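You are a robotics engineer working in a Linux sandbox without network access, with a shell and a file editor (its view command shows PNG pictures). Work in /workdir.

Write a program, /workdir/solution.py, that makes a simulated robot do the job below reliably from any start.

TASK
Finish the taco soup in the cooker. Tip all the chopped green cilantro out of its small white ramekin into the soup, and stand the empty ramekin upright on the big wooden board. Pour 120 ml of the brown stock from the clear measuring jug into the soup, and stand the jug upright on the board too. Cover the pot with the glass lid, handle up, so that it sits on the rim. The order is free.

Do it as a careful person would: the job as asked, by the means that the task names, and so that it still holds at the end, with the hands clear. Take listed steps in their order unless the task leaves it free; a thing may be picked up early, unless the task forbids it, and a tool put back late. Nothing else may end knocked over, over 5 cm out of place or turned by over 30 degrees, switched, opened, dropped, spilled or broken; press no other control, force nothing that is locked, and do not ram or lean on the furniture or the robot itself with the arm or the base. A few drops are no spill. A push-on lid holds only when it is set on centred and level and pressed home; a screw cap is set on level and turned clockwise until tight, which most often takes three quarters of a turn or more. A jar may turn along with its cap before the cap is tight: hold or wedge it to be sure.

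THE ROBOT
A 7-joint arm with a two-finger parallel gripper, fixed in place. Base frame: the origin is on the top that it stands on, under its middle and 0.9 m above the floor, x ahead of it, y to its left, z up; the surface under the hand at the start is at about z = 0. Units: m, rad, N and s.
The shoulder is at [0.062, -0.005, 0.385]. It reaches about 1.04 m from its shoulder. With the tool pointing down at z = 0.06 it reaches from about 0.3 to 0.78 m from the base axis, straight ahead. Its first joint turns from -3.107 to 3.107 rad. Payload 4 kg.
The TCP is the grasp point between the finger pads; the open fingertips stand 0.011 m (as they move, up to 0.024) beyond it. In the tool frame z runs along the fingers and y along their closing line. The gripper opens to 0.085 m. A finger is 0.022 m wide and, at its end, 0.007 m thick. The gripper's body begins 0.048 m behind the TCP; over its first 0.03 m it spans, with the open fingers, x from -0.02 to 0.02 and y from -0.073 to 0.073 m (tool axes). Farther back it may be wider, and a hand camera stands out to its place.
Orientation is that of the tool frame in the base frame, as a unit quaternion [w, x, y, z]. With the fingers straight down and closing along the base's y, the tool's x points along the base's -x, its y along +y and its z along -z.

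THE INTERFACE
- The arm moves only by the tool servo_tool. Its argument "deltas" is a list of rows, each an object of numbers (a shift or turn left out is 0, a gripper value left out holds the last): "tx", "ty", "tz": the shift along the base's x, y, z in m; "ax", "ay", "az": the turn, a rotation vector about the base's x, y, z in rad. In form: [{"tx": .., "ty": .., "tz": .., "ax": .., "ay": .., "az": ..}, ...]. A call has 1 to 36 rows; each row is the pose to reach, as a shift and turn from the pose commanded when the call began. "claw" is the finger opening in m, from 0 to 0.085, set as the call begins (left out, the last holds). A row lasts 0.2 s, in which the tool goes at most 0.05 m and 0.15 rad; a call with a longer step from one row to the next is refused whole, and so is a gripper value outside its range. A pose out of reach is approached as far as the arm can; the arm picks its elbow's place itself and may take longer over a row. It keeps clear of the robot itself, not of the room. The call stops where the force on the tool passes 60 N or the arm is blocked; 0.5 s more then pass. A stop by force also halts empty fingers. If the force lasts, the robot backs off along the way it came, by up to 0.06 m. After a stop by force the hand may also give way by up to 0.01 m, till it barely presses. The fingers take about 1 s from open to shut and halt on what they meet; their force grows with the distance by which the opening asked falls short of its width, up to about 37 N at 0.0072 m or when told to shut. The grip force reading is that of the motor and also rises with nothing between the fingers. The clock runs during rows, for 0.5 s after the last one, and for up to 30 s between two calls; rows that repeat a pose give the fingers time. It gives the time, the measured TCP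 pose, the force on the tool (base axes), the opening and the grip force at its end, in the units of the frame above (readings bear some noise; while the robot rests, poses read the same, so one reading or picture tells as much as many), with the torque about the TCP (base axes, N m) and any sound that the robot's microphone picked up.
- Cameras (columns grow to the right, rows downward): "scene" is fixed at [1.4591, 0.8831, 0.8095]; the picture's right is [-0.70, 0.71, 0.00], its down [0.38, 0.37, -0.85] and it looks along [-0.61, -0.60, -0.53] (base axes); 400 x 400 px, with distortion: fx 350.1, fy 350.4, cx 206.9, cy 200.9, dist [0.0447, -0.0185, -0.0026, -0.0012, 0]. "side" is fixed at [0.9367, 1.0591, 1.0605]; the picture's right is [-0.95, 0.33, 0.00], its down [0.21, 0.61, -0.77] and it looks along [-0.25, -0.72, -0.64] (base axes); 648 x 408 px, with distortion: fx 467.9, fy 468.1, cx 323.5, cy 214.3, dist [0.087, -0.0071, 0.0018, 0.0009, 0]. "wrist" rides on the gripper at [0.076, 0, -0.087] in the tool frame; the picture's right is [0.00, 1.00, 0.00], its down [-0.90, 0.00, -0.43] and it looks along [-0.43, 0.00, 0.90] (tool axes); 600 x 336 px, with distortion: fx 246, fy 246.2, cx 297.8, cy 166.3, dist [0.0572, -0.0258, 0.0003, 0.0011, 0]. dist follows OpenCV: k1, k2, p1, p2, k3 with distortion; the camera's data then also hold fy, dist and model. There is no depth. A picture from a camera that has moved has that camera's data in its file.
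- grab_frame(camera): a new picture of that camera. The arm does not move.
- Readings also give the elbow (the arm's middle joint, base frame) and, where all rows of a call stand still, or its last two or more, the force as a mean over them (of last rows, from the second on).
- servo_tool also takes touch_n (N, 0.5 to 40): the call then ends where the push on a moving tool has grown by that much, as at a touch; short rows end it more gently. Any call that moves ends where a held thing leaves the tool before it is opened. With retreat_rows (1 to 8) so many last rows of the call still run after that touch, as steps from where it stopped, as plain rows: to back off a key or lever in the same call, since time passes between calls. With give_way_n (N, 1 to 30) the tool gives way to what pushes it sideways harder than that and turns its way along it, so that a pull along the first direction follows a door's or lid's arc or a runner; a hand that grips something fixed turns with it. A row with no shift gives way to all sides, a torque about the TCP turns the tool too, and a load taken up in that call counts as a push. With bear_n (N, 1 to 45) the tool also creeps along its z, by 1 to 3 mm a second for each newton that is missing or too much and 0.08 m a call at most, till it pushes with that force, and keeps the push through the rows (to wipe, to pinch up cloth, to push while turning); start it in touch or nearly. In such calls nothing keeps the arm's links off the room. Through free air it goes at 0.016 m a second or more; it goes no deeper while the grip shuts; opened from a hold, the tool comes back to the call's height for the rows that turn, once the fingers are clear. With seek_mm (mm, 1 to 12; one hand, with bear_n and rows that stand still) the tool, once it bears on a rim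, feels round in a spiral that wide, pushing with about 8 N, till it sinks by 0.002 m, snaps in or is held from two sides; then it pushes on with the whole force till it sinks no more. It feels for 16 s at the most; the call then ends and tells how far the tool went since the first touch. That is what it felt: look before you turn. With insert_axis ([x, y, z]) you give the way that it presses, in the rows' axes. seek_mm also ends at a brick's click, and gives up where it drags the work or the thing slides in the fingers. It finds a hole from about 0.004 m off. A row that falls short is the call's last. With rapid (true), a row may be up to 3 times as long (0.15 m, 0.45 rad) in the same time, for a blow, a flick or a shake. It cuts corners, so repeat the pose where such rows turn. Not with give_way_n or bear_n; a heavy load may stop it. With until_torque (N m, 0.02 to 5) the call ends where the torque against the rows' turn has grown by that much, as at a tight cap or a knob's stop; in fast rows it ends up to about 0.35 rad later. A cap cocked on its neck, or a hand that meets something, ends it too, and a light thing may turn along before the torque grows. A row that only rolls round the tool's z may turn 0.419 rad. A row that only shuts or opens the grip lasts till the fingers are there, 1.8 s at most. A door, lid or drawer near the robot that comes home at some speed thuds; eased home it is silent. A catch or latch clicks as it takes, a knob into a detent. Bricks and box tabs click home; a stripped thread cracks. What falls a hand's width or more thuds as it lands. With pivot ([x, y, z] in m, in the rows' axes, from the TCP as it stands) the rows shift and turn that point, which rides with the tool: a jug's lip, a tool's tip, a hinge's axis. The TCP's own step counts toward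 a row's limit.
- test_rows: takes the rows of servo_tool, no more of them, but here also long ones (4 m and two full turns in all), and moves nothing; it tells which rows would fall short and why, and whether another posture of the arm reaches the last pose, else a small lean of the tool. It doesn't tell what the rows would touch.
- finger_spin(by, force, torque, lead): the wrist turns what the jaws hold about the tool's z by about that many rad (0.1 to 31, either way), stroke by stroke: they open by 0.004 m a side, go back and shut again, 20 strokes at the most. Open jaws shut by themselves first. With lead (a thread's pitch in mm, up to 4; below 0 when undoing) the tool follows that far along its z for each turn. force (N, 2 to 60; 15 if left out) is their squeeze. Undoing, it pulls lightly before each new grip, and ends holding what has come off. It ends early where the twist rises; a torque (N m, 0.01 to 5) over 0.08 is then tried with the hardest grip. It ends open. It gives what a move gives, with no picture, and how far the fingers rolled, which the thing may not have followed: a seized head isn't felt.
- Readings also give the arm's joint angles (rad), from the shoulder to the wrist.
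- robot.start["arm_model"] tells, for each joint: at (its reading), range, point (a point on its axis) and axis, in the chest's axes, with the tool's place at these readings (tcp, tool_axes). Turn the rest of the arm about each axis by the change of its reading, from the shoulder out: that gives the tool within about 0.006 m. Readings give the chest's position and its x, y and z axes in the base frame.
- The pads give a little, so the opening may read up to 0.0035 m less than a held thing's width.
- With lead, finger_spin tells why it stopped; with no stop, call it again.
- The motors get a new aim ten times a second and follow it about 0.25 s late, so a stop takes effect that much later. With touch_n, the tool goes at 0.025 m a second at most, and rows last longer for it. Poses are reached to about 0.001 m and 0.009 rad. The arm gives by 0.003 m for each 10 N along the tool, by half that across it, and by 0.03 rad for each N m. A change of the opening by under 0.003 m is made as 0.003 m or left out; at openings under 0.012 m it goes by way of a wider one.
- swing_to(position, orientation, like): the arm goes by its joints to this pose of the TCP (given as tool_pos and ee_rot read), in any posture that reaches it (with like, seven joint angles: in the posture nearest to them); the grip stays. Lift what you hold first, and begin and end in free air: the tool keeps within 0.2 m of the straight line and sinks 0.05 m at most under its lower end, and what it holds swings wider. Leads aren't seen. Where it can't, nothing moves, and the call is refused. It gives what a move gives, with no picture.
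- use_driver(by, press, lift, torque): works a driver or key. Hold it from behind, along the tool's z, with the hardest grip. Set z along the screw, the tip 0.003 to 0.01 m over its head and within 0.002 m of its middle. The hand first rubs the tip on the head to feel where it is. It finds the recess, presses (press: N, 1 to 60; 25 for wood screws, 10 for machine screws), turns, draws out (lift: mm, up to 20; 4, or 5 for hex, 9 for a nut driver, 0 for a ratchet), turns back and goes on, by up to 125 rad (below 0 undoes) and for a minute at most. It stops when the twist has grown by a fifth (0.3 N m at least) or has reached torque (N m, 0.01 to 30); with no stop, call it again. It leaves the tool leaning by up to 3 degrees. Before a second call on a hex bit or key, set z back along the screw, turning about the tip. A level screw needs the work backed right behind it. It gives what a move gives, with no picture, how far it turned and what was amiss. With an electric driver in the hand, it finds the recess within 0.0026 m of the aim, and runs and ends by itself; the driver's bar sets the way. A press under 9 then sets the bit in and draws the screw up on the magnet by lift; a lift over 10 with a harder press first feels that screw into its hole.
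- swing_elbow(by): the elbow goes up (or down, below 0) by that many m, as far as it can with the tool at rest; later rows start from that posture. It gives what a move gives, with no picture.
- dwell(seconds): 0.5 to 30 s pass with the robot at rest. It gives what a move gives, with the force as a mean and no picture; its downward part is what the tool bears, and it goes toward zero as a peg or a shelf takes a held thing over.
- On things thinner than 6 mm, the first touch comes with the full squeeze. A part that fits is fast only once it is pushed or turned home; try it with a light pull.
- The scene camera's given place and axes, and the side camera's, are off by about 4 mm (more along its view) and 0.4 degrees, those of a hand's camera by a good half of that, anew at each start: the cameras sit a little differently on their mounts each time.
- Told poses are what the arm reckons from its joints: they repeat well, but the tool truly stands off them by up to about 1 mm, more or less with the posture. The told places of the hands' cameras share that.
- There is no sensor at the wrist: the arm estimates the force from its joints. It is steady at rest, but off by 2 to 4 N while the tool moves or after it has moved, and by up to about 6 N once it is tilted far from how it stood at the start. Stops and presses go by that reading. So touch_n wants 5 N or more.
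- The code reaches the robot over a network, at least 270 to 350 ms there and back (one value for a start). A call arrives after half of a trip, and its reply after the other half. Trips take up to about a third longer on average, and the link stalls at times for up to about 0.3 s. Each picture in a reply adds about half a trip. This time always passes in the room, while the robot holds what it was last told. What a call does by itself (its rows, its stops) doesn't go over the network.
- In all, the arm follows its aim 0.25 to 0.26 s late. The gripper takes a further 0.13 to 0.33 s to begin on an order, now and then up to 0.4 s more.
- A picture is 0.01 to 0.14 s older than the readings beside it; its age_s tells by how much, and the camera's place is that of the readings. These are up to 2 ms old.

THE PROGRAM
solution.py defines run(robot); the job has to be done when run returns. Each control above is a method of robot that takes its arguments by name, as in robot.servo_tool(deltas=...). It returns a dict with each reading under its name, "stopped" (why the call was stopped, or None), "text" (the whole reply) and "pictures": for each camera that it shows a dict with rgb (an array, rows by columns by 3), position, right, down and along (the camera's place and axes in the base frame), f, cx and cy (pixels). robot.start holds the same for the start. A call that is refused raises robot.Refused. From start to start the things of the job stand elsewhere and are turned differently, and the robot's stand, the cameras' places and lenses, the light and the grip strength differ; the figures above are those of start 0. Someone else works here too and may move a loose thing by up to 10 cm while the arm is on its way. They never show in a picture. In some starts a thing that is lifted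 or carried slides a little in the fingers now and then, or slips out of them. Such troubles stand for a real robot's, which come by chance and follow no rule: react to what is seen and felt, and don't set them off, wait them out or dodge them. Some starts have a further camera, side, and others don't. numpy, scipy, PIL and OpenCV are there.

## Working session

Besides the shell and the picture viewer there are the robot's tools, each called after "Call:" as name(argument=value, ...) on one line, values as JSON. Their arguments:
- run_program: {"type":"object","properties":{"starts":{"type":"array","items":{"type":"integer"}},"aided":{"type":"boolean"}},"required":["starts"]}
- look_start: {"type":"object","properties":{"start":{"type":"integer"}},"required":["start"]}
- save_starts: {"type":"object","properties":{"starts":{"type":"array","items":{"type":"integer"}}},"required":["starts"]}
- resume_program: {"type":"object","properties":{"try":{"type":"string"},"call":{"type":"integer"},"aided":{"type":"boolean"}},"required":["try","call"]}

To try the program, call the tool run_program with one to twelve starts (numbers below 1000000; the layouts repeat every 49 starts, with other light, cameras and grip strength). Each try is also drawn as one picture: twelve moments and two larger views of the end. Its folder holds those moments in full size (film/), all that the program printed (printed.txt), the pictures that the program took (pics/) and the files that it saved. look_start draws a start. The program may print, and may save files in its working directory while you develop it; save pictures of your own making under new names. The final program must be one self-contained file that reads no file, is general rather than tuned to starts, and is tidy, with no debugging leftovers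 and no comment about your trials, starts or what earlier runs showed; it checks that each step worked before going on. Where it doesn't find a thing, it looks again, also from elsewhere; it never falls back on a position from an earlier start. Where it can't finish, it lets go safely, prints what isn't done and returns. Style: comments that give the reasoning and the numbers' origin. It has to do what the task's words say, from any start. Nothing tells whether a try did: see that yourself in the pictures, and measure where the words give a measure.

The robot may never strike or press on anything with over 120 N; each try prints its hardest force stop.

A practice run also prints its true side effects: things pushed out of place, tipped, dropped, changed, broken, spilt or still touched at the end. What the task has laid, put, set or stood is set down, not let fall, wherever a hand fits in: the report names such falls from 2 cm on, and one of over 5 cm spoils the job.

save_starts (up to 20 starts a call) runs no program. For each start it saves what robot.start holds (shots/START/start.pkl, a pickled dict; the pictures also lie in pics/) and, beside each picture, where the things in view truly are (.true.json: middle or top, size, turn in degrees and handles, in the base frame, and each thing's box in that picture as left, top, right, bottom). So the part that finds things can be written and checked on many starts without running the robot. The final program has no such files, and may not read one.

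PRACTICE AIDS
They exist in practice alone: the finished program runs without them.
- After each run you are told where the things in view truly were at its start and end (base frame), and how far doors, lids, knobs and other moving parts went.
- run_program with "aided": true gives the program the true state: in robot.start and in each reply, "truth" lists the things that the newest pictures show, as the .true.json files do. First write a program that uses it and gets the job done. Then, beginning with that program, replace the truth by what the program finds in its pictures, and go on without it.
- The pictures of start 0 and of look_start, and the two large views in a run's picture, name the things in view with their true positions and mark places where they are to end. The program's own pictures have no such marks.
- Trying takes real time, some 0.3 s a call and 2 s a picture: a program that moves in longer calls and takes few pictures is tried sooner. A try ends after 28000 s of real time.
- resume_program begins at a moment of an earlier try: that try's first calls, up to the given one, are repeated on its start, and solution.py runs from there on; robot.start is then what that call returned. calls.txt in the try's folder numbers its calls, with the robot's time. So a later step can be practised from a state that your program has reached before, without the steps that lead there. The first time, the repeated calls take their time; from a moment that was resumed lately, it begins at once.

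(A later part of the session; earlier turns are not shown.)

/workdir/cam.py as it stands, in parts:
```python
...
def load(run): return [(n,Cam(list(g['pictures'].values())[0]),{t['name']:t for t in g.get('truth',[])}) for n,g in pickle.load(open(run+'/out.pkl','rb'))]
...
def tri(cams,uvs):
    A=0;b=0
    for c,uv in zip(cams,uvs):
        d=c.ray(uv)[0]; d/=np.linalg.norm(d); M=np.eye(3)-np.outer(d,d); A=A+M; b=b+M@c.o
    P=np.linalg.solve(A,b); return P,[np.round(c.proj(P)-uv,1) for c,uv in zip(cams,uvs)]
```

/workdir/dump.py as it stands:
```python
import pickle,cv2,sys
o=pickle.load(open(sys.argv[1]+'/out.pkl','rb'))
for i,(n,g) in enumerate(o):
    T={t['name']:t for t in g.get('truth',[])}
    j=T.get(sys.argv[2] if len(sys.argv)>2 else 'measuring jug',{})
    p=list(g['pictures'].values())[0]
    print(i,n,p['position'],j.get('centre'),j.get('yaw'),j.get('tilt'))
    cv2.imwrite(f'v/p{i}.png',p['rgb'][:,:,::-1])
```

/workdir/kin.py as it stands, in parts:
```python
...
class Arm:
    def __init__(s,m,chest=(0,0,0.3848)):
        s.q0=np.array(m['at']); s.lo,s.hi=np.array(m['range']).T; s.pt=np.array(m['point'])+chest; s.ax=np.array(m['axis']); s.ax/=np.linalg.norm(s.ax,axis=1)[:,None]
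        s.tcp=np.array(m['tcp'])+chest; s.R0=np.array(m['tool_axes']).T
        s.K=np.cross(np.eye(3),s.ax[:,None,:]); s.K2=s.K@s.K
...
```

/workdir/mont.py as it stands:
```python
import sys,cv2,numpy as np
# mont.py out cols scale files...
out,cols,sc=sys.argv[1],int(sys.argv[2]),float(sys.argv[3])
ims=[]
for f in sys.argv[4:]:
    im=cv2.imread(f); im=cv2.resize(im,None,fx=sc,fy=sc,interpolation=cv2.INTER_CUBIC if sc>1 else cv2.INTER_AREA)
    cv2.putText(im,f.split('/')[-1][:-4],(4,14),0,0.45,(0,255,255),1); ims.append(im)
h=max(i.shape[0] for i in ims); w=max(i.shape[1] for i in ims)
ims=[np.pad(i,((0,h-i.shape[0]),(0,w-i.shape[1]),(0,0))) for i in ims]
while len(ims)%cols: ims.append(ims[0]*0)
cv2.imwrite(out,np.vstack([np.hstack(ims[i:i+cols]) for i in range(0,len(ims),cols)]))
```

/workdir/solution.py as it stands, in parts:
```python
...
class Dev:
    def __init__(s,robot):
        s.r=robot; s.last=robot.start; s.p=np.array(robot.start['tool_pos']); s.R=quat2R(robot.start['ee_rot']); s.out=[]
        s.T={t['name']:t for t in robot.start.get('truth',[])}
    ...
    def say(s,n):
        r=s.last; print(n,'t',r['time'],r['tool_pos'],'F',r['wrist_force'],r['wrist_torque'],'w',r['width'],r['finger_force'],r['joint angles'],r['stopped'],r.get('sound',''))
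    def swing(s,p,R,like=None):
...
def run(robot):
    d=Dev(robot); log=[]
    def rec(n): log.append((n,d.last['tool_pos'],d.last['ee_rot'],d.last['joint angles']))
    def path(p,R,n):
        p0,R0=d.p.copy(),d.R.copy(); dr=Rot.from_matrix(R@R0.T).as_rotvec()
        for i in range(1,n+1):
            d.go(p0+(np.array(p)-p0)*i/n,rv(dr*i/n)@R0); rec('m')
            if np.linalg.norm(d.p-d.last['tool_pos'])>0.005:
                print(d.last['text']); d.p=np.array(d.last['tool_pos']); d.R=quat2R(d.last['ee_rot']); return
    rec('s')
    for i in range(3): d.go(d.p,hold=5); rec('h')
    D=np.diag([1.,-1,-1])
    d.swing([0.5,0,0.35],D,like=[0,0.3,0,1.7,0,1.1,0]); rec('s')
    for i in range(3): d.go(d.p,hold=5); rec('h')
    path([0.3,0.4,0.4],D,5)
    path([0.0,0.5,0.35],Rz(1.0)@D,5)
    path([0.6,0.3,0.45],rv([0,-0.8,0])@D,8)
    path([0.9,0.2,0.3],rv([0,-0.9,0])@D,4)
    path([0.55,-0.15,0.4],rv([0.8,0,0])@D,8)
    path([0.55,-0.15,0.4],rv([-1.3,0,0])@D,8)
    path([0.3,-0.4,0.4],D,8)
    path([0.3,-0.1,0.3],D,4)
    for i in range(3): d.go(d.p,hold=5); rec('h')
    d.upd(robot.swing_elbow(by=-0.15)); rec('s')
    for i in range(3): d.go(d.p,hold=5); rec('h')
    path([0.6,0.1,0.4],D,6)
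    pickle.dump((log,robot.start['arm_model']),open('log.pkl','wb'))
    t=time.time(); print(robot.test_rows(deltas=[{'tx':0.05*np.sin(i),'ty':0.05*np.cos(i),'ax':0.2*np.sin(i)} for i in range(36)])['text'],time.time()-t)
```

View /workdir/v/a.png

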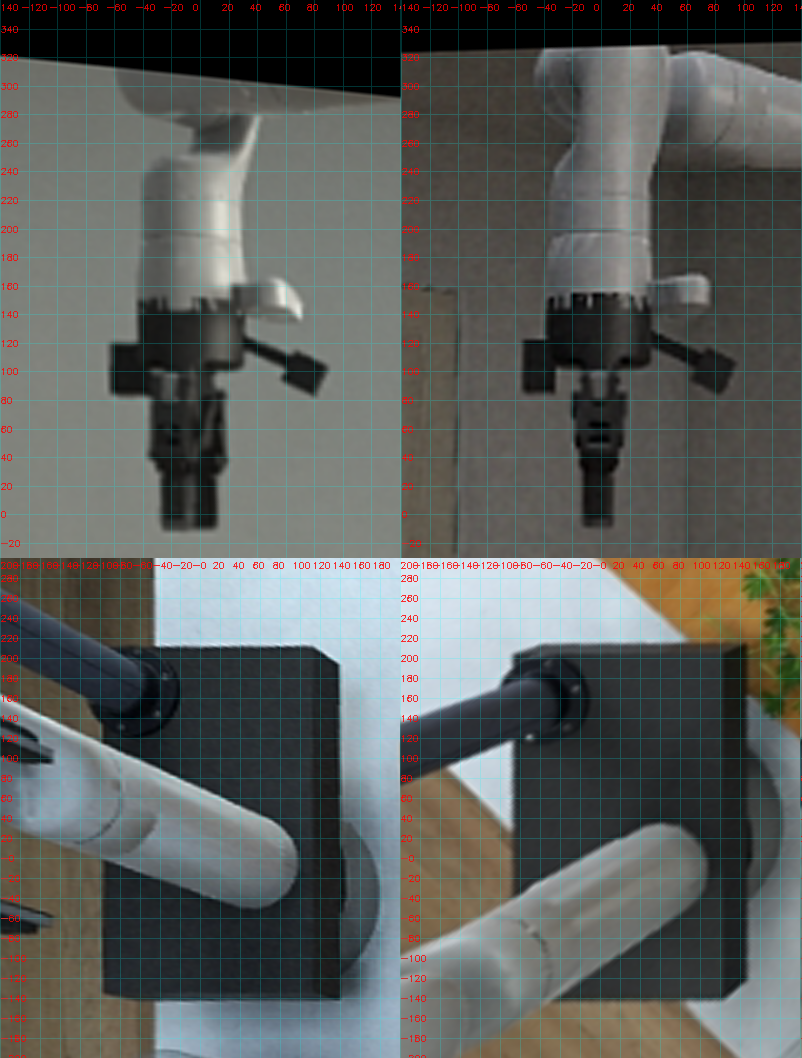

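```bash
cd /workdir
python3 - <<'E'
from cam import *
o=load('runs/005_start21')
c=[o[i][1] for i in (11,12,13)]
f=lambda x,y,ox,oy:((x-ox+.5)/1.3-.5,(y-oy+.5)/1.3-.5)
print(tri(c,[f(1179,698,780,437),f(358,1133,0,874),f(1160,1140,780,874)]))
E
cat > src/a_motion.py <<'E'
import cv2
import numpy as np
from scipy import ndimage
from scipy.optimize import least_squares
from scipy.spatial.transform import Rotation

UP = np.array([0.0, 0.0, 1.0])
rad = np.radians


class Trouble(Exception):
    """A step did not work out; the text says what was seen or felt."""


# ------------------------------------------------------------------ geometry
# All of these work on one value or on whole arrays of them.

def norm(v):
    return np.linalg.norm(v, axis=-1)


def unit(v):
    return v / np.maximum(norm(v), 1e-9)[..., None]


def vec(*parts):
    return np.stack(np.broadcast_arrays(*parts), -1).astype(float)


def heading(angle):
    return vec(np.cos(angle), np.sin(angle), 0.0)


def bearing(v):
    return np.arctan2(v[..., 1], v[..., 0])


def wrap(angle, period=2 * np.pi):
    return (angle + period / 2) % period - period / 2


def turn(v):
    """Rotation matrices of rotation vectors."""
    v = np.array(v, float)
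    return Rotation.from_rotvec(v.reshape(-1, 3)).as_matrix().reshape(v.shape + (3,))


def turn_of(R):
    """Rotation vectors of rotation matrices."""
    m = R - flip(R)
    axis = vec(m[..., 2, 1], m[..., 0, 2], m[..., 1, 0])
    angle = np.arctan2(norm(axis), np.trace(R, axis1=-2, axis2=-1) - 1)
    return unit(axis) * angle[..., None]


def spin(angle):
    return turn(vec(0.0, 0.0, angle))


def flip(R):
    return np.swapaxes(R, -1, -2)


def apply(R, v):
    return (R @ np.asarray(v, float)[..., None])[..., 0]


def tool_axes(along, closing):
    return np.stack([np.cross(closing, along), closing, along], -1)


def grid(*axes):
    """Every combination of the given values, one flat array for each axis."""
    return [a.ravel() for a in np.meshgrid(*axes, indexing="ij")]


# ------------------------------------------------------- the arm and the room

SHOULDER = np.array([0.062, -0.005, 0.385])
TCP_TO_WRIST = 0.31      # from the arm model
CLEAR_Z = 0.24           # 4 cm over the cooker, the tallest thing on the counter

# The hand as balls (x, y, z, radius in the tool frame), with the jaws about 3 cm
# open: finger tips, knuckles, body, wrist, camera, sensor bar and cable box.
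HAND = np.array([
    [0, 0.018, 0.008, 0.014], [0, -0.018, 0.008, 0.014],
    [0, 0.026, -0.03, 0.022], [0, -0.026, -0.03, 0.022],
    [0, 0.040, -0.062, 0.025], [0, -0.040, -0.062, 0.025],
    [0, 0, -0.10, 0.045], [0, 0, -0.15, 0.045], [0, 0, -0.20, 0.045],
    [0, 0, -0.25, 0.045], [0, 0, -0.31, 0.055], [0.078, 0, -0.099, 0.03],
    [0.055, 0.025, -0.153, 0.027], [0.055, -0.025, -0.153, 0.027],
    [-0.04, 0, -0.103, 0.027]])


class Block:
    """An upright block with rounded vertical edges; a cylinder is one too."""

    def __init__(self, xy, yaw, half, corner, z_range):
        self.xy, self.yaw, self.corner = np.array(xy[:2]), yaw, corner
        self.half, self.z_range = np.array(half), z_range

    def flat_gap(self, P):
        dx, dy = P[..., 0] - self.xy[0], P[..., 1] - self.xy[1]
        c, s = np.cos(self.yaw), np.sin(self.yaw)
        a = abs(c * dx + s * dy) - self.half[0] + self.corner
        b = abs(c * dy - s * dx) - self.half[1] + self.corner
        return corner_gap(a, b) - self.corner

    def gap(self, P):
        low, high = self.z_range
        return corner_gap(self.flat_gap(P), np.maximum(low - P[..., 2], P[..., 2] - high))


def corner_gap(a, b):
    return np.hypot(np.maximum(a, 0), np.maximum(b, 0)) + np.minimum(np.maximum(a, b), 0)


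def post(xy, radius, top):
    return Block(xy, 0.0, (radius, radius), radius, (-1.0, top))


# The robot's own fixed parts, measured in the fixed cameras' pictures.
PLATE = Block((0.012, 0.037), 0.0, (0.112, 0.178), 0.0, (0.06, 0.105))
POLE = post((-0.055, 0.172), 0.035, 0.95)
COLUMN = post(SHOULDER, 0.06, 0.44)
COUNTER = Block((0, 0), 0.0, (9, 9), 0.0, (-1.0, 0.0))


class Arm:
    """Kinematics for many postures at once, to foresee what the servo will do."""

    def __init__(self, start):
        model, chest = start["arm_model"], np.array(start["chest position"])
        self.at = np.array(model["at"])
        self.low, self.high = np.array(model["range"]).T
        points = np.vstack([model["point"], model["tcp"]]) + chest
        self.root, self.links = points[0], np.diff(points, axis=0)
        self.axes = unit(np.array(model["axis"]))
        self.tool = np.array(model["tool_axes"]).T
        self.cross = np.cross(np.eye(3), self.axes[:, None, :])

    def forward(self, Q):
        """The seven joints' points and the TCP, the joints' axes, the tool's axes."""
        a = (Q - self.at)[:, :, None, None]
        turns = np.eye(3) + np.sin(a) * self.cross + (1 - np.cos(a)) * (self.cross @ self.cross)
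        points, axes, R = np.empty((len(Q), 8, 3)), np.empty((len(Q), 7, 3)), np.eye(3)
        points[:, 0] = self.root
        for j in range(7):
            R = R @ turns[:, j]
            axes[:, j] = R @ self.axes[j]
            points[:, j + 1] = points[:, j] + R @ self.links[j]
        return points, axes, R @ self.tool

    def step(self, Q, p, R, damping):
        """The smallest joint change toward a pose, which is how the servo moves too."""
        points, axes, now = self.forward(Q)
        J = np.concatenate([np.cross(axes, points[:, 7:] - points[:, :7]), axes], 2)
        miss = np.concatenate([p - points[:, 7], turn_of(R @ flip(now))], 1)
        dq = apply(J, np.linalg.solve(flip(J) @ J + damping * np.eye(6), miss[..., None])[..., 0])
        return Q + dq / np.maximum(1, abs(dq).max(1, keepdims=True) / 0.5)

    def postures(self, p, R):
        """Six postures a pose (elbow left, up, right; wrist either way): pose index, angles."""
        index, side = grid(np.arange(len(p)), [-0.7, 0.0, 0.7])
        p, R = p[index], R[index]
        azimuth = bearing(p - TCP_TO_WRIST * R[:, :, 2] - SHOULDER)
        Q = vec(azimuth + 0.8 * side, 0.6, side, 1.5, 0.0, 1.0, 0.0)
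        # The wrist is a ball joint whose angles follow from the tool's axes: take them
        # from a coarse search, so that the elbow stays near its seed.
        for damping in [1e-2] * 6 + [1e-4] * 10:
            Q = self.step(Q, p, R, damping)
        other = Q * [1, 1, 1, 1, 1, -1, 1] + [0, 0, 0, 0, np.pi, 0, np.pi]
        return np.tile(index, 2), wrap(np.vstack([Q, other]))

    def track(self, Q, P, R, blocks, load=None):
        """Follow paths P, R (path, step, ...) from postures Q with an optional load
        (balls in the tool frame, for each path). Gives the last postures and each path's
        ease: 1 with room to spare everywhere, 0 or less where it cannot be gone."""
        Q, ease = Q.copy(), np.ones(len(Q))
        for k in range(P.shape[1]):
            i = np.flatnonzero(ease > 0)
            if not len(i):
                break
            q = self.step(self.step(Q[i], P[i, k], R[i, k], 1e-4), P[i, k], R[i, k], 1e-5)
            points, _, now = self.forward(q)
            miss = norm(points[:, 7] - P[i, k]) + 0.2 * norm(turn_of(R[i, k] @ flip(now)))
            spare = np.minimum(q - self.low, self.high - q).min(1)
            gap = self.gap(points, now, blocks, None if load is None else load[i])
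            # A joint that has to race is near a singular posture, where forecasts fail.
            race = abs(q - Q[i]).max(1)
            ease[i] = np.min([ease[i], (spare - 0.08) / 0.35, gap / 0.035,
                              (0.6 - race) / 0.35, 2 - miss / 0.002], 0)
            Q[i] = q
        return Q, ease

    @staticmethod
    def gap(points, R, blocks, load):
        """The least distance of the arm, the hand and its load from the blocks and itself."""
        balls = np.broadcast_to(HAND, (len(R),) + HAND.shape)
        if load is not None:
            balls = np.concatenate([balls, load], 1)
        centres, radii = points[:, 7:] + balls[..., :3] @ flip(R), balls[..., 3]
        shoulder, elbow, wrist = points[:, 1:2], points[:, 3:4], points[:, 5:6]
        share = np.array([0.4, 0.7, 1.0])[:, None]
        upper, fore = shoulder + share * (elbow - shoulder), wrist + share * (elbow - wrist)
        links = np.concatenate([upper, fore], 1)
        gaps = [(b.gap(centres) - radii).min(1) for b in blocks + [PLATE, POLE, COLUMN]]
        gaps += [b.gap(links).min(1) - 0.055 for b in blocks + [POLE, COUNTER]]
        gaps += [(norm(centres - upper[:, j:j + 1]) - radii).min(1) - 0.06 for j in range(3)]
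        # The finger tips work close over the counter by design; the rest must not.
        gaps.append((centres[:, 2:len(HAND), 2] - HAND[2:, 3]).min(1))
        return np.min(gaps, 0)


# ------------------------------------------------------------ paths and plans
# A "state" is x, y, z, yaw, tilt of a carried thing: its reference point (the lip that
# pours, or the lid's middle), the heading of its x axis and how far it tips that way.

def lerp(a, b, count):
    share = np.linspace(0, 1, count + 1)[1:, None]
    return a[..., None, :] + share * (b - a)[..., None, :]


def polar(states):
    d = states[..., :2] - SHOULDER[:2]
    return np.concatenate([vec(norm(d), bearing(d)), states[..., 2:]], -1)


def between(a, b, around=False, fine=1.0):
    """States from a to b, some 4 cm or 8 degrees apart; around the shoulder if asked."""
    span = np.maximum(norm((b - a)[..., :3]) / 0.04, abs(b - a)[..., 3:].max(-1) / 0.14)
    count = int(np.ceil(max(np.max(span) * fine, 1)))
    if not around:
        return lerp(a, b, count)
    s = lerp(polar(a), polar(b), count)
    xy = SHOULDER[:2] + s[..., :1] * heading(s[..., 1])[..., :2]
    return np.concatenate([xy, s[..., 2:]], -1)


def attitude(states):
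    return spin(states[..., 3]) @ turn(vec(0.0, states[..., 4], 0.0))


def tool_pose(states, grip_p, grip_R):
    """The TCP's pose for a thing's state, with the grip given in the thing's frame."""
    R = attitude(states)
    return states[..., :3] + apply(R, grip_p), R @ grip_R


def within_reach(states, grip_p, grip_R):
    """The states, drawn in toward the shoulder where the wrist would be over 0.70 m from
    it (the stretched arm makes 0.735 m)."""
    p, R = tool_pose(states, grip_p, grip_R)
    wrist = p - TCP_TO_WRIST * R[..., 2] - SHOULDER
    excess = norm(wrist[..., :2]) - np.sqrt(np.maximum(0.70 ** 2 - wrist[..., 2] ** 2, 0))
    states = states.copy()
    states[..., :2] -= np.maximum(excess, 0)[..., None] * unit(wrist[..., :2])
    return states


def at_height(states, z):
    states = np.array(states, float)
    states[..., 2] = z
    return states


class Plans:
    """Rival plans, one row each in a set of named arrays. Every plan has a grip (grip_p,
    grip_R), a load, a state, a posture Q, its ease so far and a cost."""

    def __init__(self, arm, **columns):
        self.arm, self.columns = arm, columns

    def __getattr__(self, name):
        return self.columns[name]

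    def __len__(self):
        return len(self.cost)

    def take(self, index):
        return Plans(self.arm, **{k: v[index] for k, v in self.columns.items()})

    def branch(self, count):
        """Each plan count times over, and the number of each copy."""
        index, option = grid(np.arange(len(self)), np.arange(count))
        return self.take(index), option

    def note(self, **columns):
        return Plans(self.arm, **{**self.columns, **columns})

    def go(self, goal, blocks, around=False, loaded=True):
        """Move on to the goal states and keep the plans that get there."""
        path = between(self.state, goal, around)
        P, R = tool_pose(path, self.grip_p[:, None], self.grip_R[:, None])
        Q, ease = self.arm.track(self.Q, P, R, blocks, self.load if loaded else None)
        plans = self.note(Q=Q, state=goal, ease=np.minimum(self.ease, ease),
                          cost=self.cost + 0.02 * norm(Q - self.Q))
        if not (ease > 0).any():
            raise Trouble("no clear way within the arm's reach")
        return plans.take(ease > 0)

    def best(self, count):
        return self.take(np.argsort(self.cost + 3 * (1 - self.ease) ** 2)[:count])


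# ------------------------------------------------------------------ the robot

class Hand:
    """The robot's calls, with absolute poses and a check that each move arrived."""

    def __init__(self, robot):
        self.robot, self.arm = robot, Arm(robot.start)
        self.read(robot.start)
        self.p, self.R = self.seen_p, self.seen_R

    def read(self, reply):
        w, x, y, z = reply["ee_rot"]
        self.seen_p = np.array(reply["tool_pos"])
        self.seen_R = Rotation.from_quat([x, y, z, w]).as_matrix()
        self.q, self.width = np.array(reply["joint angles"]), reply["width"]
        self.reply = reply

    def rows(self, P, R):
        deltas = np.concatenate([P - self.p, turn_of(R @ self.R.T)], 1)
        return [dict(zip(("tx", "ty", "tz", "ax", "ay", "az"), map(float, d))) for d in deltas]

    def follow(self, P, R, speed=0.04, spin_speed=0.12, **options):
        """Go through the poses at up to speed (m) and spin_speed (rad) a row, easing in and
        out of each call so that nothing sloshes. True unless a touch_n ended it early."""
        P, R = np.vstack([[self.p], P]), np.vstack([[self.R], R])
        turns = turn_of(R[1:] @ flip(R[:-1]))
        legs = np.maximum(norm(np.diff(P, axis=0)) / speed, norm(turns) / spin_speed)
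        clock = np.r_[0, np.cumsum(legs + 1e-6)]
        # Rows are turns from the call's first pose, so a call stays well under half a turn.
        calls = int(max(np.ceil(clock[-1] / 30), np.ceil(norm(turns).sum() / 2.6), 1))
        length = clock[-1] / calls
        count = int(np.ceil(length)) + (3 if length > 1 else 0)
        pace = np.minimum(np.minimum(np.arange(1, count + 1), np.arange(count, 0, -1)), 4)
        while pace.max() / pace.sum() * length > 1.001:
            pace = np.insert(pace, len(pace) // 2, 4)
        for call in range(calls):
            t = (call + np.cumsum(pace) / pace.sum()) * length
            i = np.clip(np.searchsorted(clock, t) - 1, 0, len(legs) - 1)
            share = ((t - clock[i]) / (clock[i + 1] - clock[i]))[:, None]
            p, r = P[i] + share * (P[i + 1] - P[i]), turn(share * turns[i]) @ R[i]
            self.read(self.robot.servo_tool(deltas=self.rows(p, r), **options))
            if not self.arrived(p[-1], r[-1]):
                if "touch_n" in options and self.reply["stopped"]:
                    return False
                raise Trouble(f"the arm fell short ({self.reply['stopped'] or 'out of reach'})")
        return True

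    def arrived(self, p, R):
        """A call that falls short leaves the robot aiming at where it got to."""
        there = (not self.reply["stopped"] and norm(self.seen_p - p) < 0.012
                 and norm(turn_of(R @ self.seen_R.T)) < 0.06)
        self.p, self.R = (p, R) if there else (self.seen_p, self.seen_R)
        return there

    def move(self, p, R=None, **options):
        return self.follow([p], [self.R if R is None else R], **options)

    def swing(self, p, R, q):
        x, y, z, w = Rotation.from_matrix(R).as_quat()
        try:
            self.read(self.robot.swing_to(position=p.tolist(), orientation=[w, x, y, z],
                                          like=q.tolist()))
        except self.robot.Refused:
            return False
        if not self.arrived(p, R):
            raise Trouble(f"a swing fell short ({self.reply['stopped']})")
        return True

    def jaws(self, opening):
        """Set the jaws; six rows cover their delay and their travel."""
        self.read(self.robot.servo_tool(deltas=[{"tz": 0.0}] * 6, claw=opening))

    def wait(self, seconds):
        self.read(self.robot.dwell(seconds=seconds))
E
cat > src/t4.py <<'E'

import pickle,time
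np.set_printoptions(precision=3,suppress=True,linewidth=170)
JUG=dict(h=0.145,r=0.058,lip=0.071,rb=0.047,ro=0.06)
RAM=dict(h=0.046,r=0.0415,lip=0.042,rb=0.04,ro=0.045)
def rim_grips(V,phi,lean,side,s):
    out=heading(phi); t=np.cross(UP,out)*side[:,None]
    along=-UP*np.cos(lean)[:,None]+t*np.sin(lean)[:,None]
    R=tool_axes(along,out*side[:,None]*1.0)
    R=np.where(((R[:,:,0]*t).sum(1)<0)[:,None,None],R*[-1,-1,1],R)
    depth=s*np.cos(lean)-0.011*np.sin(lean)
    p=out*V['r']-t*((0.024-s)/2*np.sin(lean))[:,None]-UP*depth[:,None]-[V['lip'],0,0]
    return p,R
def load_of(balls,gp,gR):
    c=(balls[None,:,:3]-gp[:,None])@gR
    return np.concatenate([c,np.broadcast_to(balls[None,:,3:],c.shape[:2]+(1,))],2)
def vessel_balls(V):
    a=np.arange(8)*np.pi/4
    return np.vstack([np.c_[heading(a)*(r-0.008)+[-V['lip'],0,z],np.full(8,0.008)] for r,z in ((V['ro'],-0.008),(V['rb'],0.008-V['h']))])
def lipz(V,tilt): return 0.24+np.maximum(V['h']*np.cos(tilt)+(V['lip']-V['rb'])*np.sin(tilt),0.03)
class T:
    def __init__(s,robot):
        s.robot=robot; s.h=Hand(robot); s.T={t['name']:t for t in robot.start['truth']}; s.out=[]
    def pic(s,n,cam='wrist'):
        g=s.robot.grab_frame(camera=cam); g['tcp']=(s.h.seen_p,s.h.seen_R,s.h.width); s.out.append((n,g)); pickle.dump(s.out,open('out.pkl','wb'))
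        for t in g['truth']: s.T[t['name']]=t
    def say(s,n,k):
        r=s.h.reply; t=s.T[k]; print(n,r['time'],s.h.seen_p,'w',r['width'],r['finger_force'],'Fz',r['wrist_force'][2],t['centre'],t['yaw'],t['tilt'])
    def vessel(s,name,V,leans,tilts,phis,spot,depth):
        h=s.h; t=s.T[name]; pot=s.T['cooker pot']; cook=Block(pot['centre'],rad(pot['yaw']),(0.225,0.18),0.12,(-1,0.2))
        blocks=[cook]; t0=time.time()
        if V is JUG:
            a=rad(t['yaw']); c=np.array([*t['centre'][:2],0])-0.0155*heading(a); yaws=[a+np.pi]
        else:
            c=np.array([*t['centre'][:2],0]); yaws=np.arange(16)*np.pi/8; blocks.append(post(s.T['measuring jug']['centre'],0.095,0.145))
        yaw,phi,lean,side=grid(yaws,rad(phis),rad(leans),[-1,1])
        gp,gR=rim_grips(V,phi,lean,side,depth)
        low=np.c_[c+heading(yaw)*V['lip']+UP*V['h'],yaw,0*yaw]
        hi=within_reach(at_height(low,0.24+V['h']),gp,gR)
        i,Q=h.arm.postures(*tool_pose(hi,gp,gR))
        P=Plans(h.arm,grip_p=gp,grip_R=gR,load=load_of(vessel_balls(V),gp,gR),state=hi,hi=hi,low=low,cost=0*yaw,ease=1+0*yaw,phi=phi,lean=lean,side=side).take(i).note(Q=Q,Q0=Q)
        P=P.go(P.hi,blocks,loaded=False); P=P.go(at_height(P.low,V['h']+0.06),blocks,loaded=False); P=P.go(P.low,blocks,loaded=False)
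        P=P.go(at_height(P.low,V['h']+0.06),blocks); P=P.go(P.hi,blocks).best(80); print(len(P),time.time()-t0)
        P,o=P.branch(15); y=P.state[:,3]+rad(-210+30*o)
        over=vec(pot['centre'][0],pot['centre'][1],0.24+V['h'],y,0); P=P.note(over=over,cost=P.cost+0.1*abs(y-P.state[:,3])).go(over,blocks,around=True)
        for th in np.linspace(0,rad(max(tilts)),5)[1:]:
            g=at_height(P.over,lipz(V,th)+(0.04 if V is RAM else 0)); g[:,4]=th; P=P.go(g,blocks)
        P=P.best(1); print('plan',time.time()-t0,P.ease,np.degrees([P.phi,P.lean,P.over[:,3]]).T,P.side,P.Q0)
        gp,gR=P.grip_p[0],P.grip_R[0]; cur=[P.hi[0]]
        def go(g,around=False,**k):
            h.follow(*tool_pose(between(cur[0],g,around,2),gp,gR),**k); cur[0]=g
        print(h.swing(*tool_pose(P.hi[0],gp,gR),P.Q0[0]),h.q); s.pic('hi')
        low=P.low[0]
        go(at_height(low,V['h']+0.06),claw=0.03); s.pic('pre'); s.say('pre',name)
        go(low,speed=0.012); h.jaws(0); s.pic('shut'); s.say('shut',name)
        go(at_height(low,V['h']+0.03),speed=0.008); h.wait(1); s.pic('lift'); s.say('lift',name)
        go(at_height(low,V['h']+0.06)); go(P.hi[0],speed=0.03); go(P.over[0],True,speed=0.03); s.pic('over'); s.say('over',name)
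        for th in rad(tilts):
            g=at_height(P.over[0],lipz(V,th)+(0.04 if V is RAM else 0)); g[4]=th; go(g,spin_speed=0.06); s.pic('tilt%.0f'%np.degrees(th)); h.wait(2); s.say('tilt%.0f'%np.degrees(th),name)
        s.pic('side','side')
        g=at_height(P.over[0],0.24+V['h']); g[4]=rad(30); go(g); go(P.over[0]); s.pic('up'); s.say('up',name)
        go(P.hi[0],True,speed=0.03); go(at_height(low,V['h']+0.06)); go(at_height(low,V['h']+0.03)); h.wait(1); s.pic('back'); s.say('back',name)
        go(low,speed=0.008); h.jaws(0.03); s.pic('open'); s.say('open',name); go(at_height(low,V['h']+0.06)); s.pic('post'); go(P.hi[0])
def run(robot):
    t=T(robot)
    t.vessel('measuring jug',JUG,[45],[30,55,60,65,70,75],[-120,-90,90,120],None,0.0175)
    t.vessel('cilantro ramekin',RAM,[45],[30,60,80,100,115,130],[-90,90],None,0.005)
E
cat src/a_motion.py src/t4.py > solution.py
```

```text
(array([ 0.7342, -0.033 ,  0.0325]), [array([0.3, 1.2]), array([ 0.9, -1.2]), array([-0.4,  0.2])])
```

Call:
run_program(starts=[9], aided=true)

```text
start 9: the program crashed; ended at 97 s after 47 calls; force stops 0; side effects: none; picture: runs/008_start9/film.png
truly, at the start (base frame, m): cilantro ramekin middle [0.514, 0.19, 0.023], turned -107.0 degrees; cooker pot middle [0.6, 0.5, 0.14], turned 0.0 degrees; wooden board middle [0.123, 0.393, 0.016], turned 3.0 degrees; measuring jug middle [0.512, 0.018, 0.073], turned -153.0 degrees; glass lid middle [0.9, 0.02, 0.04], turned 0.0 degrees; cooker pot rim top [0.6, 0.5, 0.193], turned 0.0 degrees
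truly, at the end (base frame, m): cilantro ramekin middle [0.514, 0.19, 0.023], turned -107.0 degrees; cooker pot middle [0.6, 0.5, 0.14], turned 0.0 degrees; wooden board middle [0.123, 0.393, 0.016], turned 3.0 degrees; measuring jug middle [0.507, 0.021, 0.073], turned -156.0 degrees; glass lid middle [0.9, 0.02, 0.04], turned 0.0 degrees; cooker pot rim top [0.6, 0.5, 0.193], turned 0.0 degrees; cooker dial middle [0.567, 0.319, 0.082], turned to 180.0 degrees (shut 0.0, open 180.0)
truly, parts that move: cooker dial turns from 0 (shut) to 180 (open) degrees: 180 at the start, 180 to 180 on the way, 180 at the end; cilantro stem tip turns from -100 (shut) to 100 (open) degrees: -0.9 at the start, -0.9 to -0.9 on the way, -0.9 at the end
14 0.01751565933227539
plan 0.0802912712097168 [0.306] [[120.  45. 117.]] [1] [[ 0.812  0.865  0.884  1.131  0.015  1.855 -2.128]]
True [ 0.81   0.866  0.885  1.131  0.012  1.857 -2.122]
pre 17.6 [0.478 0.058 0.199] w 0.03 0.1 Fz 3.6 [0.512, 0.018, 0.073] -153.0 0
shut 23.2 [0.478 0.059 0.141] w 0.007 24.9 Fz 4.3 [0.509, 0.019, 0.073] -155.0 0
lift 27.6 [0.478 0.059 0.171] w 0.0066 24.5 Fz -4.2 [0.504, 0.022, 0.099] -154.0 4
over 36.4 [0.599 0.389 0.38 ] w 0.0066 24.1 Fz -3.4 [0.636, 0.417, 0.309] -64.0 4
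tilt30 43.2 [0.594 0.399 0.422] w 0.0066 24.8 Fz -3.2 [0.647, 0.394, 0.356] -64.0 32
tilt55 49.4 [0.582 0.423 0.42 ] w 0.0066 24.7 Fz -1.8 [0.647, 0.397, 0.372] -65.0 57
tilt60 54.6 [0.578 0.429 0.415] w 0.0066 24.5 Fz -1.8 [0.645, 0.399, 0.372] -66.0 62
tilt65 59.6 [0.575 0.436 0.41 ] w 0.0066 25.1 Fz -0.3 [0.644, 0.403, 0.372] -66.0 67
tilt70 64.7 [0.571 0.443 0.403] w 0.0066 24.7 Fz 0.4 [0.641, 0.408, 0.37] -67.0 72
tilt75 70.0 [0.568 0.45  0.395] w 0.0066 25.0 Fz 0.2 [0.639, 0.412, 0.368] -70.0 77
up 75.7 [0.599 0.39  0.381] w 0.0066 24.8 Fz 0.3 [0.636, 0.417, 0.31] -65.0 3
back 85.5 [0.478 0.059 0.171] w 0.0066 24.5 Fz 0.5 [0.505, 0.021, 0.099] -155.0 3
open 91.6 [0.479 0.059 0.143] w 0.03 0.0 Fz 3.8 [0.507, 0.021, 0.073] -156.0 0
54 0.04547238349914551
Traceback (most recent call last):
  File "solution.py", line 446, in run
    t.vessel('cilantro ramekin',RAM,[45],[30,60,80,100,115,130],[-90,90],None,0.005)
    ~~~~~~~~^^^^^^^^^^^^^^^^^^^^^^^^^^^^^^^^^^^^^^^^^^^^^^^^^^^^^^^^^^^^^^^^^^^^^^^^
  File "solution.py", line 426, in vessel
    g=at_height(P.over,lipz(V,th)+(0.04 if V is RAM else 0)); g[:,4]=th; P=P.go(g,blocks)
                                                                           ~~~~^^^^^^^^^^
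  File "solution.py", line 299, in go
    raise Trouble("no clear way within the arm's reach")
<run_path>.Trouble: no clear way within the arm's reach
```

```bash
cd /workdir; python3 dump.py runs/008_start9 | cut -c1-14 | tr '\n' ' ';  python3 mont.py v/a.png 3 0.9 v/p{1,3,4,6,7,8,9,10,11,12,13,14}.png
```

```text
0 hi [0.4832 0 1 pre [0.4829  2 shut [0.4826 3 lift [0.4831 4 over [0.5921 5 tilt30 [0.56 6 tilt55 [0.53 7 tilt60 [0.52 8 tilt65 [0.52 9 tilt70 [0.51 10 tilt75 [0.5 11 side [-0.32 12 up [0.5919  13 back [0.482 14 open [0.481 15 post [0.483 
```

View /workdir/v/a.png

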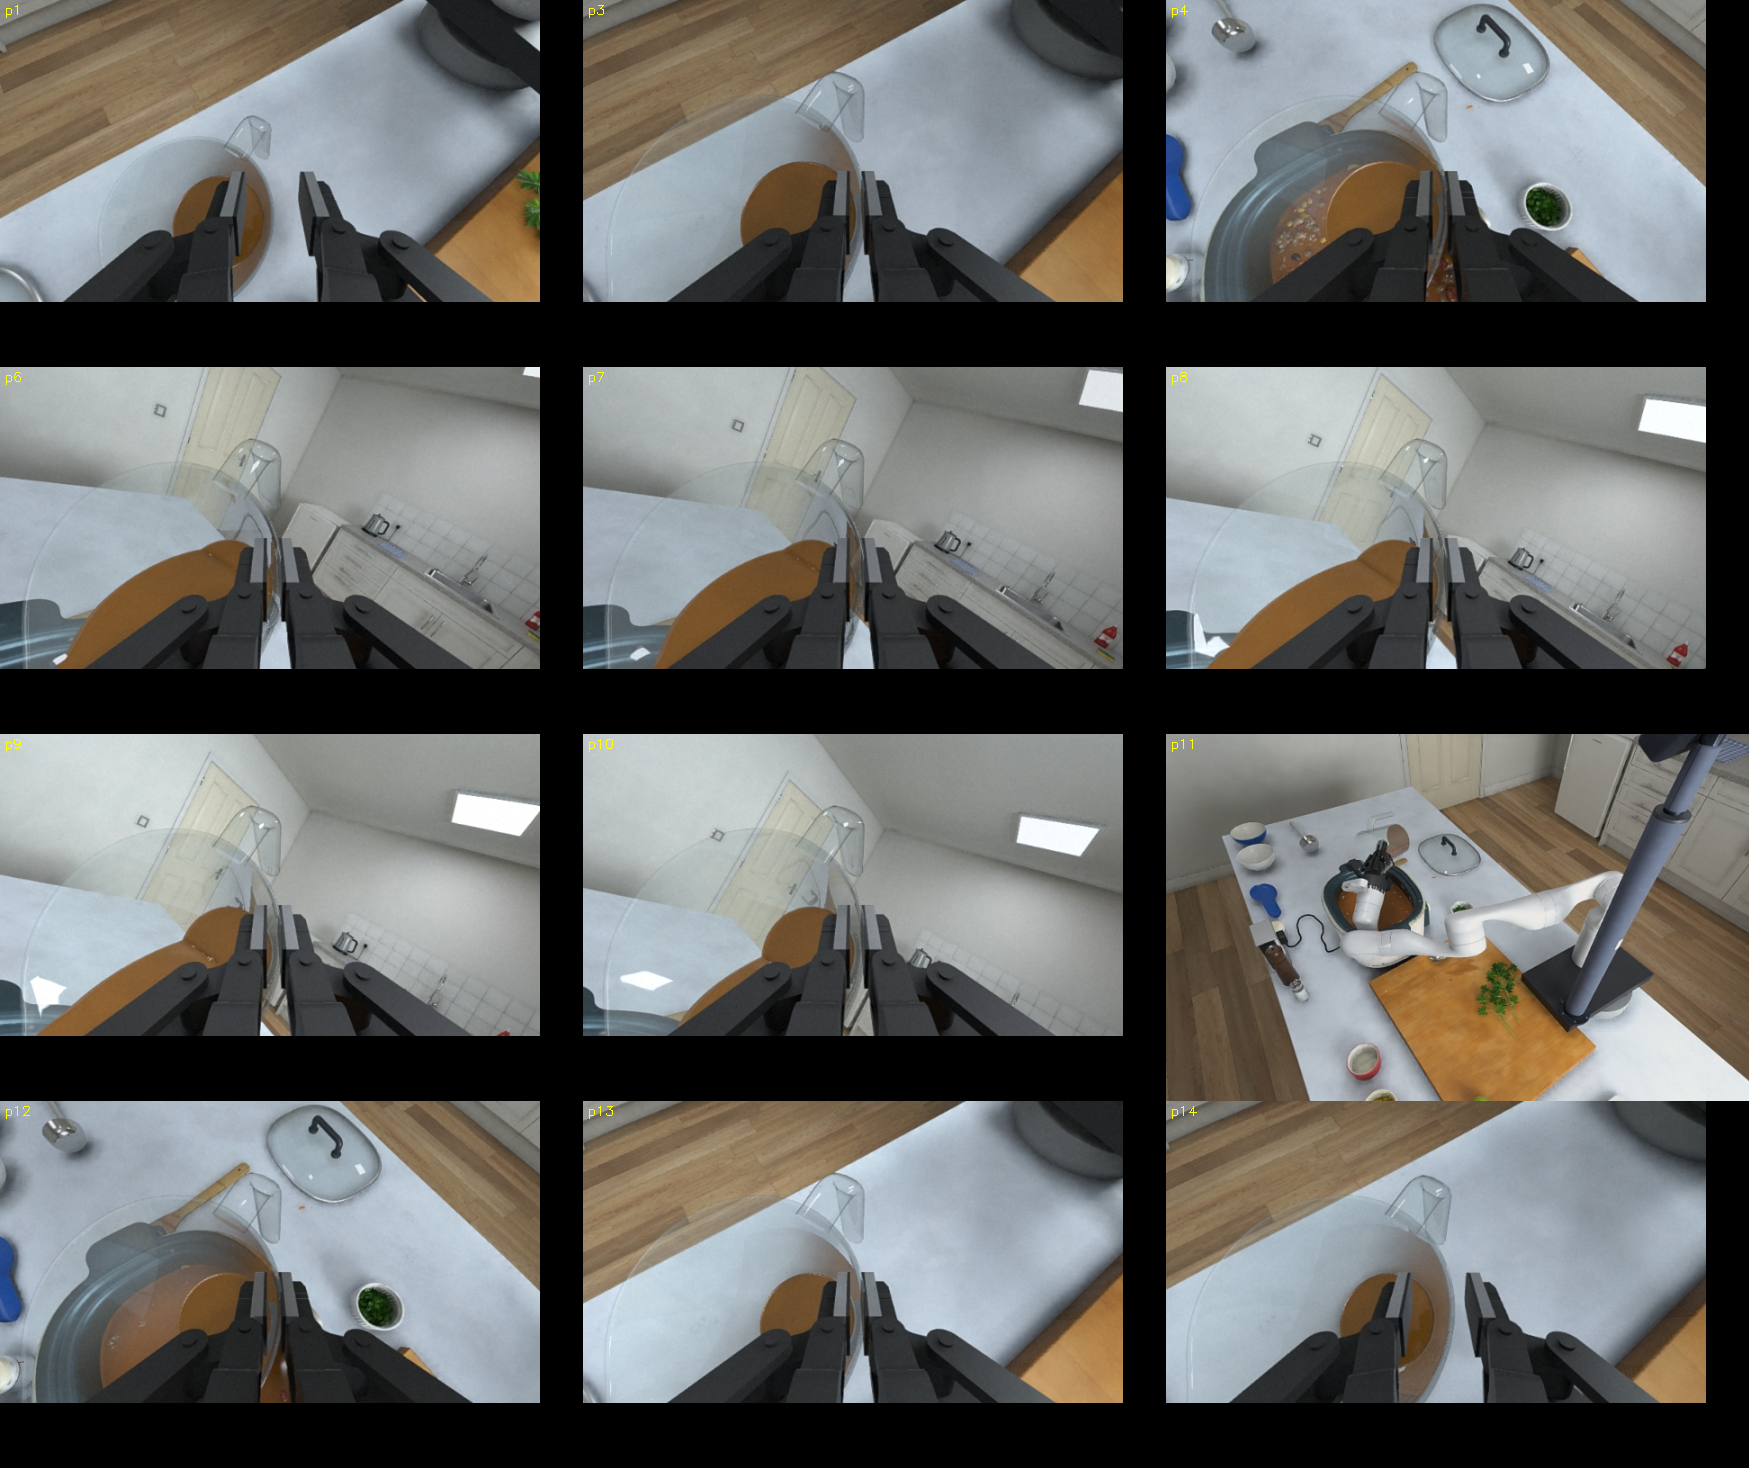

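```bash
cd /workdir
python3 - <<'E'
s=open('src/t4.py').read()
s=s.replace("R=np.where(((R[:,:,0]*t).sum(1)<0)[:,None,None],R*[-1,-1,1],R)","R=np.where(((R[:,:,0]*t).sum(1)*CAMUP[0]<0)[:,None,None],R*[-1,-1,1],R)")
s=s.replace("JUG=dict(","CAMUP=[1]\nJUG=dict(")
s=s[:s.index("def run(robot)")]+'''def run(robot):
    t=T(robot)
    CAMUP[0]=-1
    t.vessel('measuring jug',JUG,[40],[30,55,60,65],[-120,-90,-70,70,90,120],None,0.0175)
    t.vessel('cilantro ramekin',RAM,[45],[30,60,80,95,110,125],[-90,-120,-150,90,120,150],None,0.005)
'''
s=s.replace("P=P.go(P.hi,blocks).best(80)","P=P.go(P.hi,blocks).best(400)")
open('src/t4.py','w').write(s)
E
cat src/a_motion.py src/t4.py > solution.py
```

```text
(no output)
```

Call:
run_program(starts=[9], aided=true)

```text
start 9: the program ran to its end; ended at 176 s after 88 calls; force stops 0; side effects: none; picture: runs/009_start9/film.png
truly, at the start (base frame, m): cilantro ramekin middle [0.514, 0.19, 0.023], turned -107.0 degrees; cooker pot middle [0.6, 0.5, 0.14], turned 0.0 degrees; wooden board middle [0.123, 0.393, 0.016], turned 3.0 degrees; measuring jug middle [0.512, 0.018, 0.073], turned -153.0 degrees; glass lid middle [0.9, 0.02, 0.04], turned 0.0 degrees; cooker pot rim top [0.6, 0.5, 0.193], turned 0.0 degrees
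truly, at the end (base frame, m): cilantro ramekin middle [0.513, 0.193, 0.023], turned -108.0 degrees; cooker pot middle [0.6, 0.5, 0.14], turned 0.0 degrees; wooden board middle [0.123, 0.393, 0.016], turned 3.0 degrees; measuring jug middle [0.52, 0.016, 0.073], turned -156.0 degrees; glass lid middle [0.9, 0.02, 0.04], turned 0.0 degrees; cooker pot rim top [0.6, 0.5, 0.193], turned 0.0 degrees; cooker dial middle [0.567, 0.319, 0.082], turned to 180.0 degrees (shut 0.0, open 180.0); thermometer needle middle [0.643, 0.332, 0.092], turned to -4.7 degrees (shut -115.0, open 115.0); fluted teaspoon middle [0.339, 0.346, 0.038], turned 69.0 degrees; multi-cooker middle [0.601, 0.498, 0.097], turned 0.0 degrees; cilantro leaf middle [0.216, 0.24, 0.038], turned -19.0 degrees; cilantro leaf middle [0.214, 0.216, 0.036], turned 4.0 degrees; cilantro leaf middle [0.208, 0.248, 0.034], turned -13.0 degrees; cilantro leaf middle [0.201, 0.271, 0.039], turned 45.0 degrees; pepper scrap middle [0.787, 0.168, 0.002], turned 80.0 degrees; cilantro leaf middle [0.188, 0.238, 0.038], turned 69.0 degrees
truly, parts that move: cooker dial turns from 0 (shut) to 180 (open) degrees: 180 at the start, 180 to 180 on the way, 180 at the end; thermometer needle turns from -115 (shut) to 115 (open) degrees: -3.2 at the start, -4.7 to -3.2 on the way, -4.7 at the end; dial turns from 0 (shut) to 355 (open) degrees: 0 at the start, 0 to 0 on the way, 0 at the end
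19 0.016540050506591797
plan 0.08617663383483887 [0.458] [[-70.  40. -33.]] [1] [[ 0.168  0.4    0.798  1.816  2.052 -1.189  1.916]]
True [ 0.14   0.389  0.754  1.815  2.061 -1.168  1.908]
pre 12.9 [ 0.567 -0.017  0.198] w 0.03 0.1 Fz 2.8 [0.512, 0.018, 0.073] -153.0 0
shut 18.6 [ 0.566 -0.016  0.138] w 0.007 24.7 Fz 1.5 [0.514, 0.021, 0.073] -156.0 0
lift 23.0 [ 0.567 -0.016  0.168] w 0.0062 25.1 Fz -5.3 [0.518, 0.018, 0.098] -156.0 4
over 32.0 [0.525 0.482 0.378] w 0.0062 24.8 Fz -2.7 [0.528, 0.54, 0.306] 144.0 4
tilt30 38.9 [0.529 0.48  0.399] w 0.0062 25.5 Fz -3.5 [0.506, 0.555, 0.351] 144.0 29
tilt55 45.1 [0.54  0.473 0.382] w 0.0062 24.6 Fz -2.7 [0.506, 0.556, 0.365] 142.0 53
tilt60 50.3 [0.543 0.471 0.376] w 0.0062 25.2 Fz -3.0 [0.507, 0.555, 0.365] 141.0 59
tilt65 55.4 [0.546 0.469 0.368] w 0.0062 24.6 Fz -3.4 [0.51, 0.553, 0.364] 140.0 63
up 60.9 [0.525 0.483 0.379] w 0.0062 24.1 Fz -1.0 [0.529, 0.541, 0.308] 144.0 3
back 71.7 [ 0.566 -0.017  0.169] w 0.0062 25.3 Fz -1.6 [0.518, 0.018, 0.099] -156.0 3
open 77.4 [ 0.568 -0.018  0.142] w 0.03 0.0 Fz 0.5 [0.52, 0.016, 0.073] -156.0 0
150 0.10964703559875488
plan 0.7842464447021484 [0.539] [[150.   45.  292.5]] [-1] [[ 0.364  0.515 -0.635  2.097  1.562  0.924  0.893]]
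True [ 0.374  0.508 -0.616  2.094  1.552  0.908  0.906]
pre 93.1 [0.513 0.232 0.11 ] w 0.03 0.1 Fz 2.7 [0.514, 0.19, 0.023] -107.0 0
shut 98.7 [0.513 0.232 0.05 ] w 0.009 24.5 Fz 2.4 [0.513, 0.192, 0.023] -109.0 0
lift 103.1 [0.513 0.232 0.08 ] w 0.0086 24.7 Fz -0.7 [0.513, 0.193, 0.052] -109.0 2
over 111.4 [0.582 0.582 0.29 ] w 0.0086 24.8 Fz -1.4 [0.583, 0.542, 0.261] -109.0 2
tilt30 118.2 [0.588 0.569 0.365] w 0.0086 24.6 Fz -2.0 [0.581, 0.547, 0.322] -113.0 31
tilt60 124.7 [0.6   0.54  0.382] w 0.0086 24.7 Fz -1.0 [0.584, 0.541, 0.336] -129.0 61
tilt80 130.5 [0.61  0.515 0.391] w 0.0086 24.8 Fz -1.1 [0.589, 0.529, 0.35] -148.0 81
tilt95 136.1 [0.618 0.495 0.391] w 0.0086 24.5 Fz -0.9 [0.593, 0.519, 0.356] -165.0 95
tilt110 141.7 [0.625 0.476 0.385] w 0.0086 25.7 Fz -1.4 [0.598, 0.507, 0.36] 180.0 110
tilt125 147.4 [0.633 0.459 0.374] w 0.0086 24.8 Fz -0.6 [0.603, 0.495, 0.36] 168.0 125
up 154.6 [0.582 0.58  0.289] w 0.0086 24.7 Fz -0.5 [0.583, 0.541, 0.261] -109.0 2
back 164.5 [0.513 0.232 0.08 ] w 0.0086 24.8 Fz 0.0 [0.514, 0.193, 0.052] -109.0 2
open 170.4 [0.513 0.232 0.051] w 0.03 0.0 Fz 1.5 [0.513, 0.193, 0.023] -108.0 0
```

```bash
cd /workdir; python3 dump.py runs/009_start9 | cut -c1-10 | tr '\n' ' ';  python3 mont.py v/a.png 3 0.9 v/p{1,3,4,8,11,12,17,20,21,22,23,24}.png
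```

```text
0 hi [ 0.4 1 pre [ 0. 2 shut [ 0 3 lift [ 0 4 over [0. 5 tilt30 [ 6 tilt55 [ 7 tilt60 [ 8 tilt65 [ 9 side [-0 10 up [0.4 11 back [  12 open [  13 post [  14 hi [0.3 15 pre [0. 16 shut [0 17 lift [0 18 over [0 19 tilt30  20 tilt60  21 tilt80  22 tilt95  23 tilt110 24 tilt125 25 side [- 26 up [0.4 27 back [0 28 open [0 29 post [0 
```

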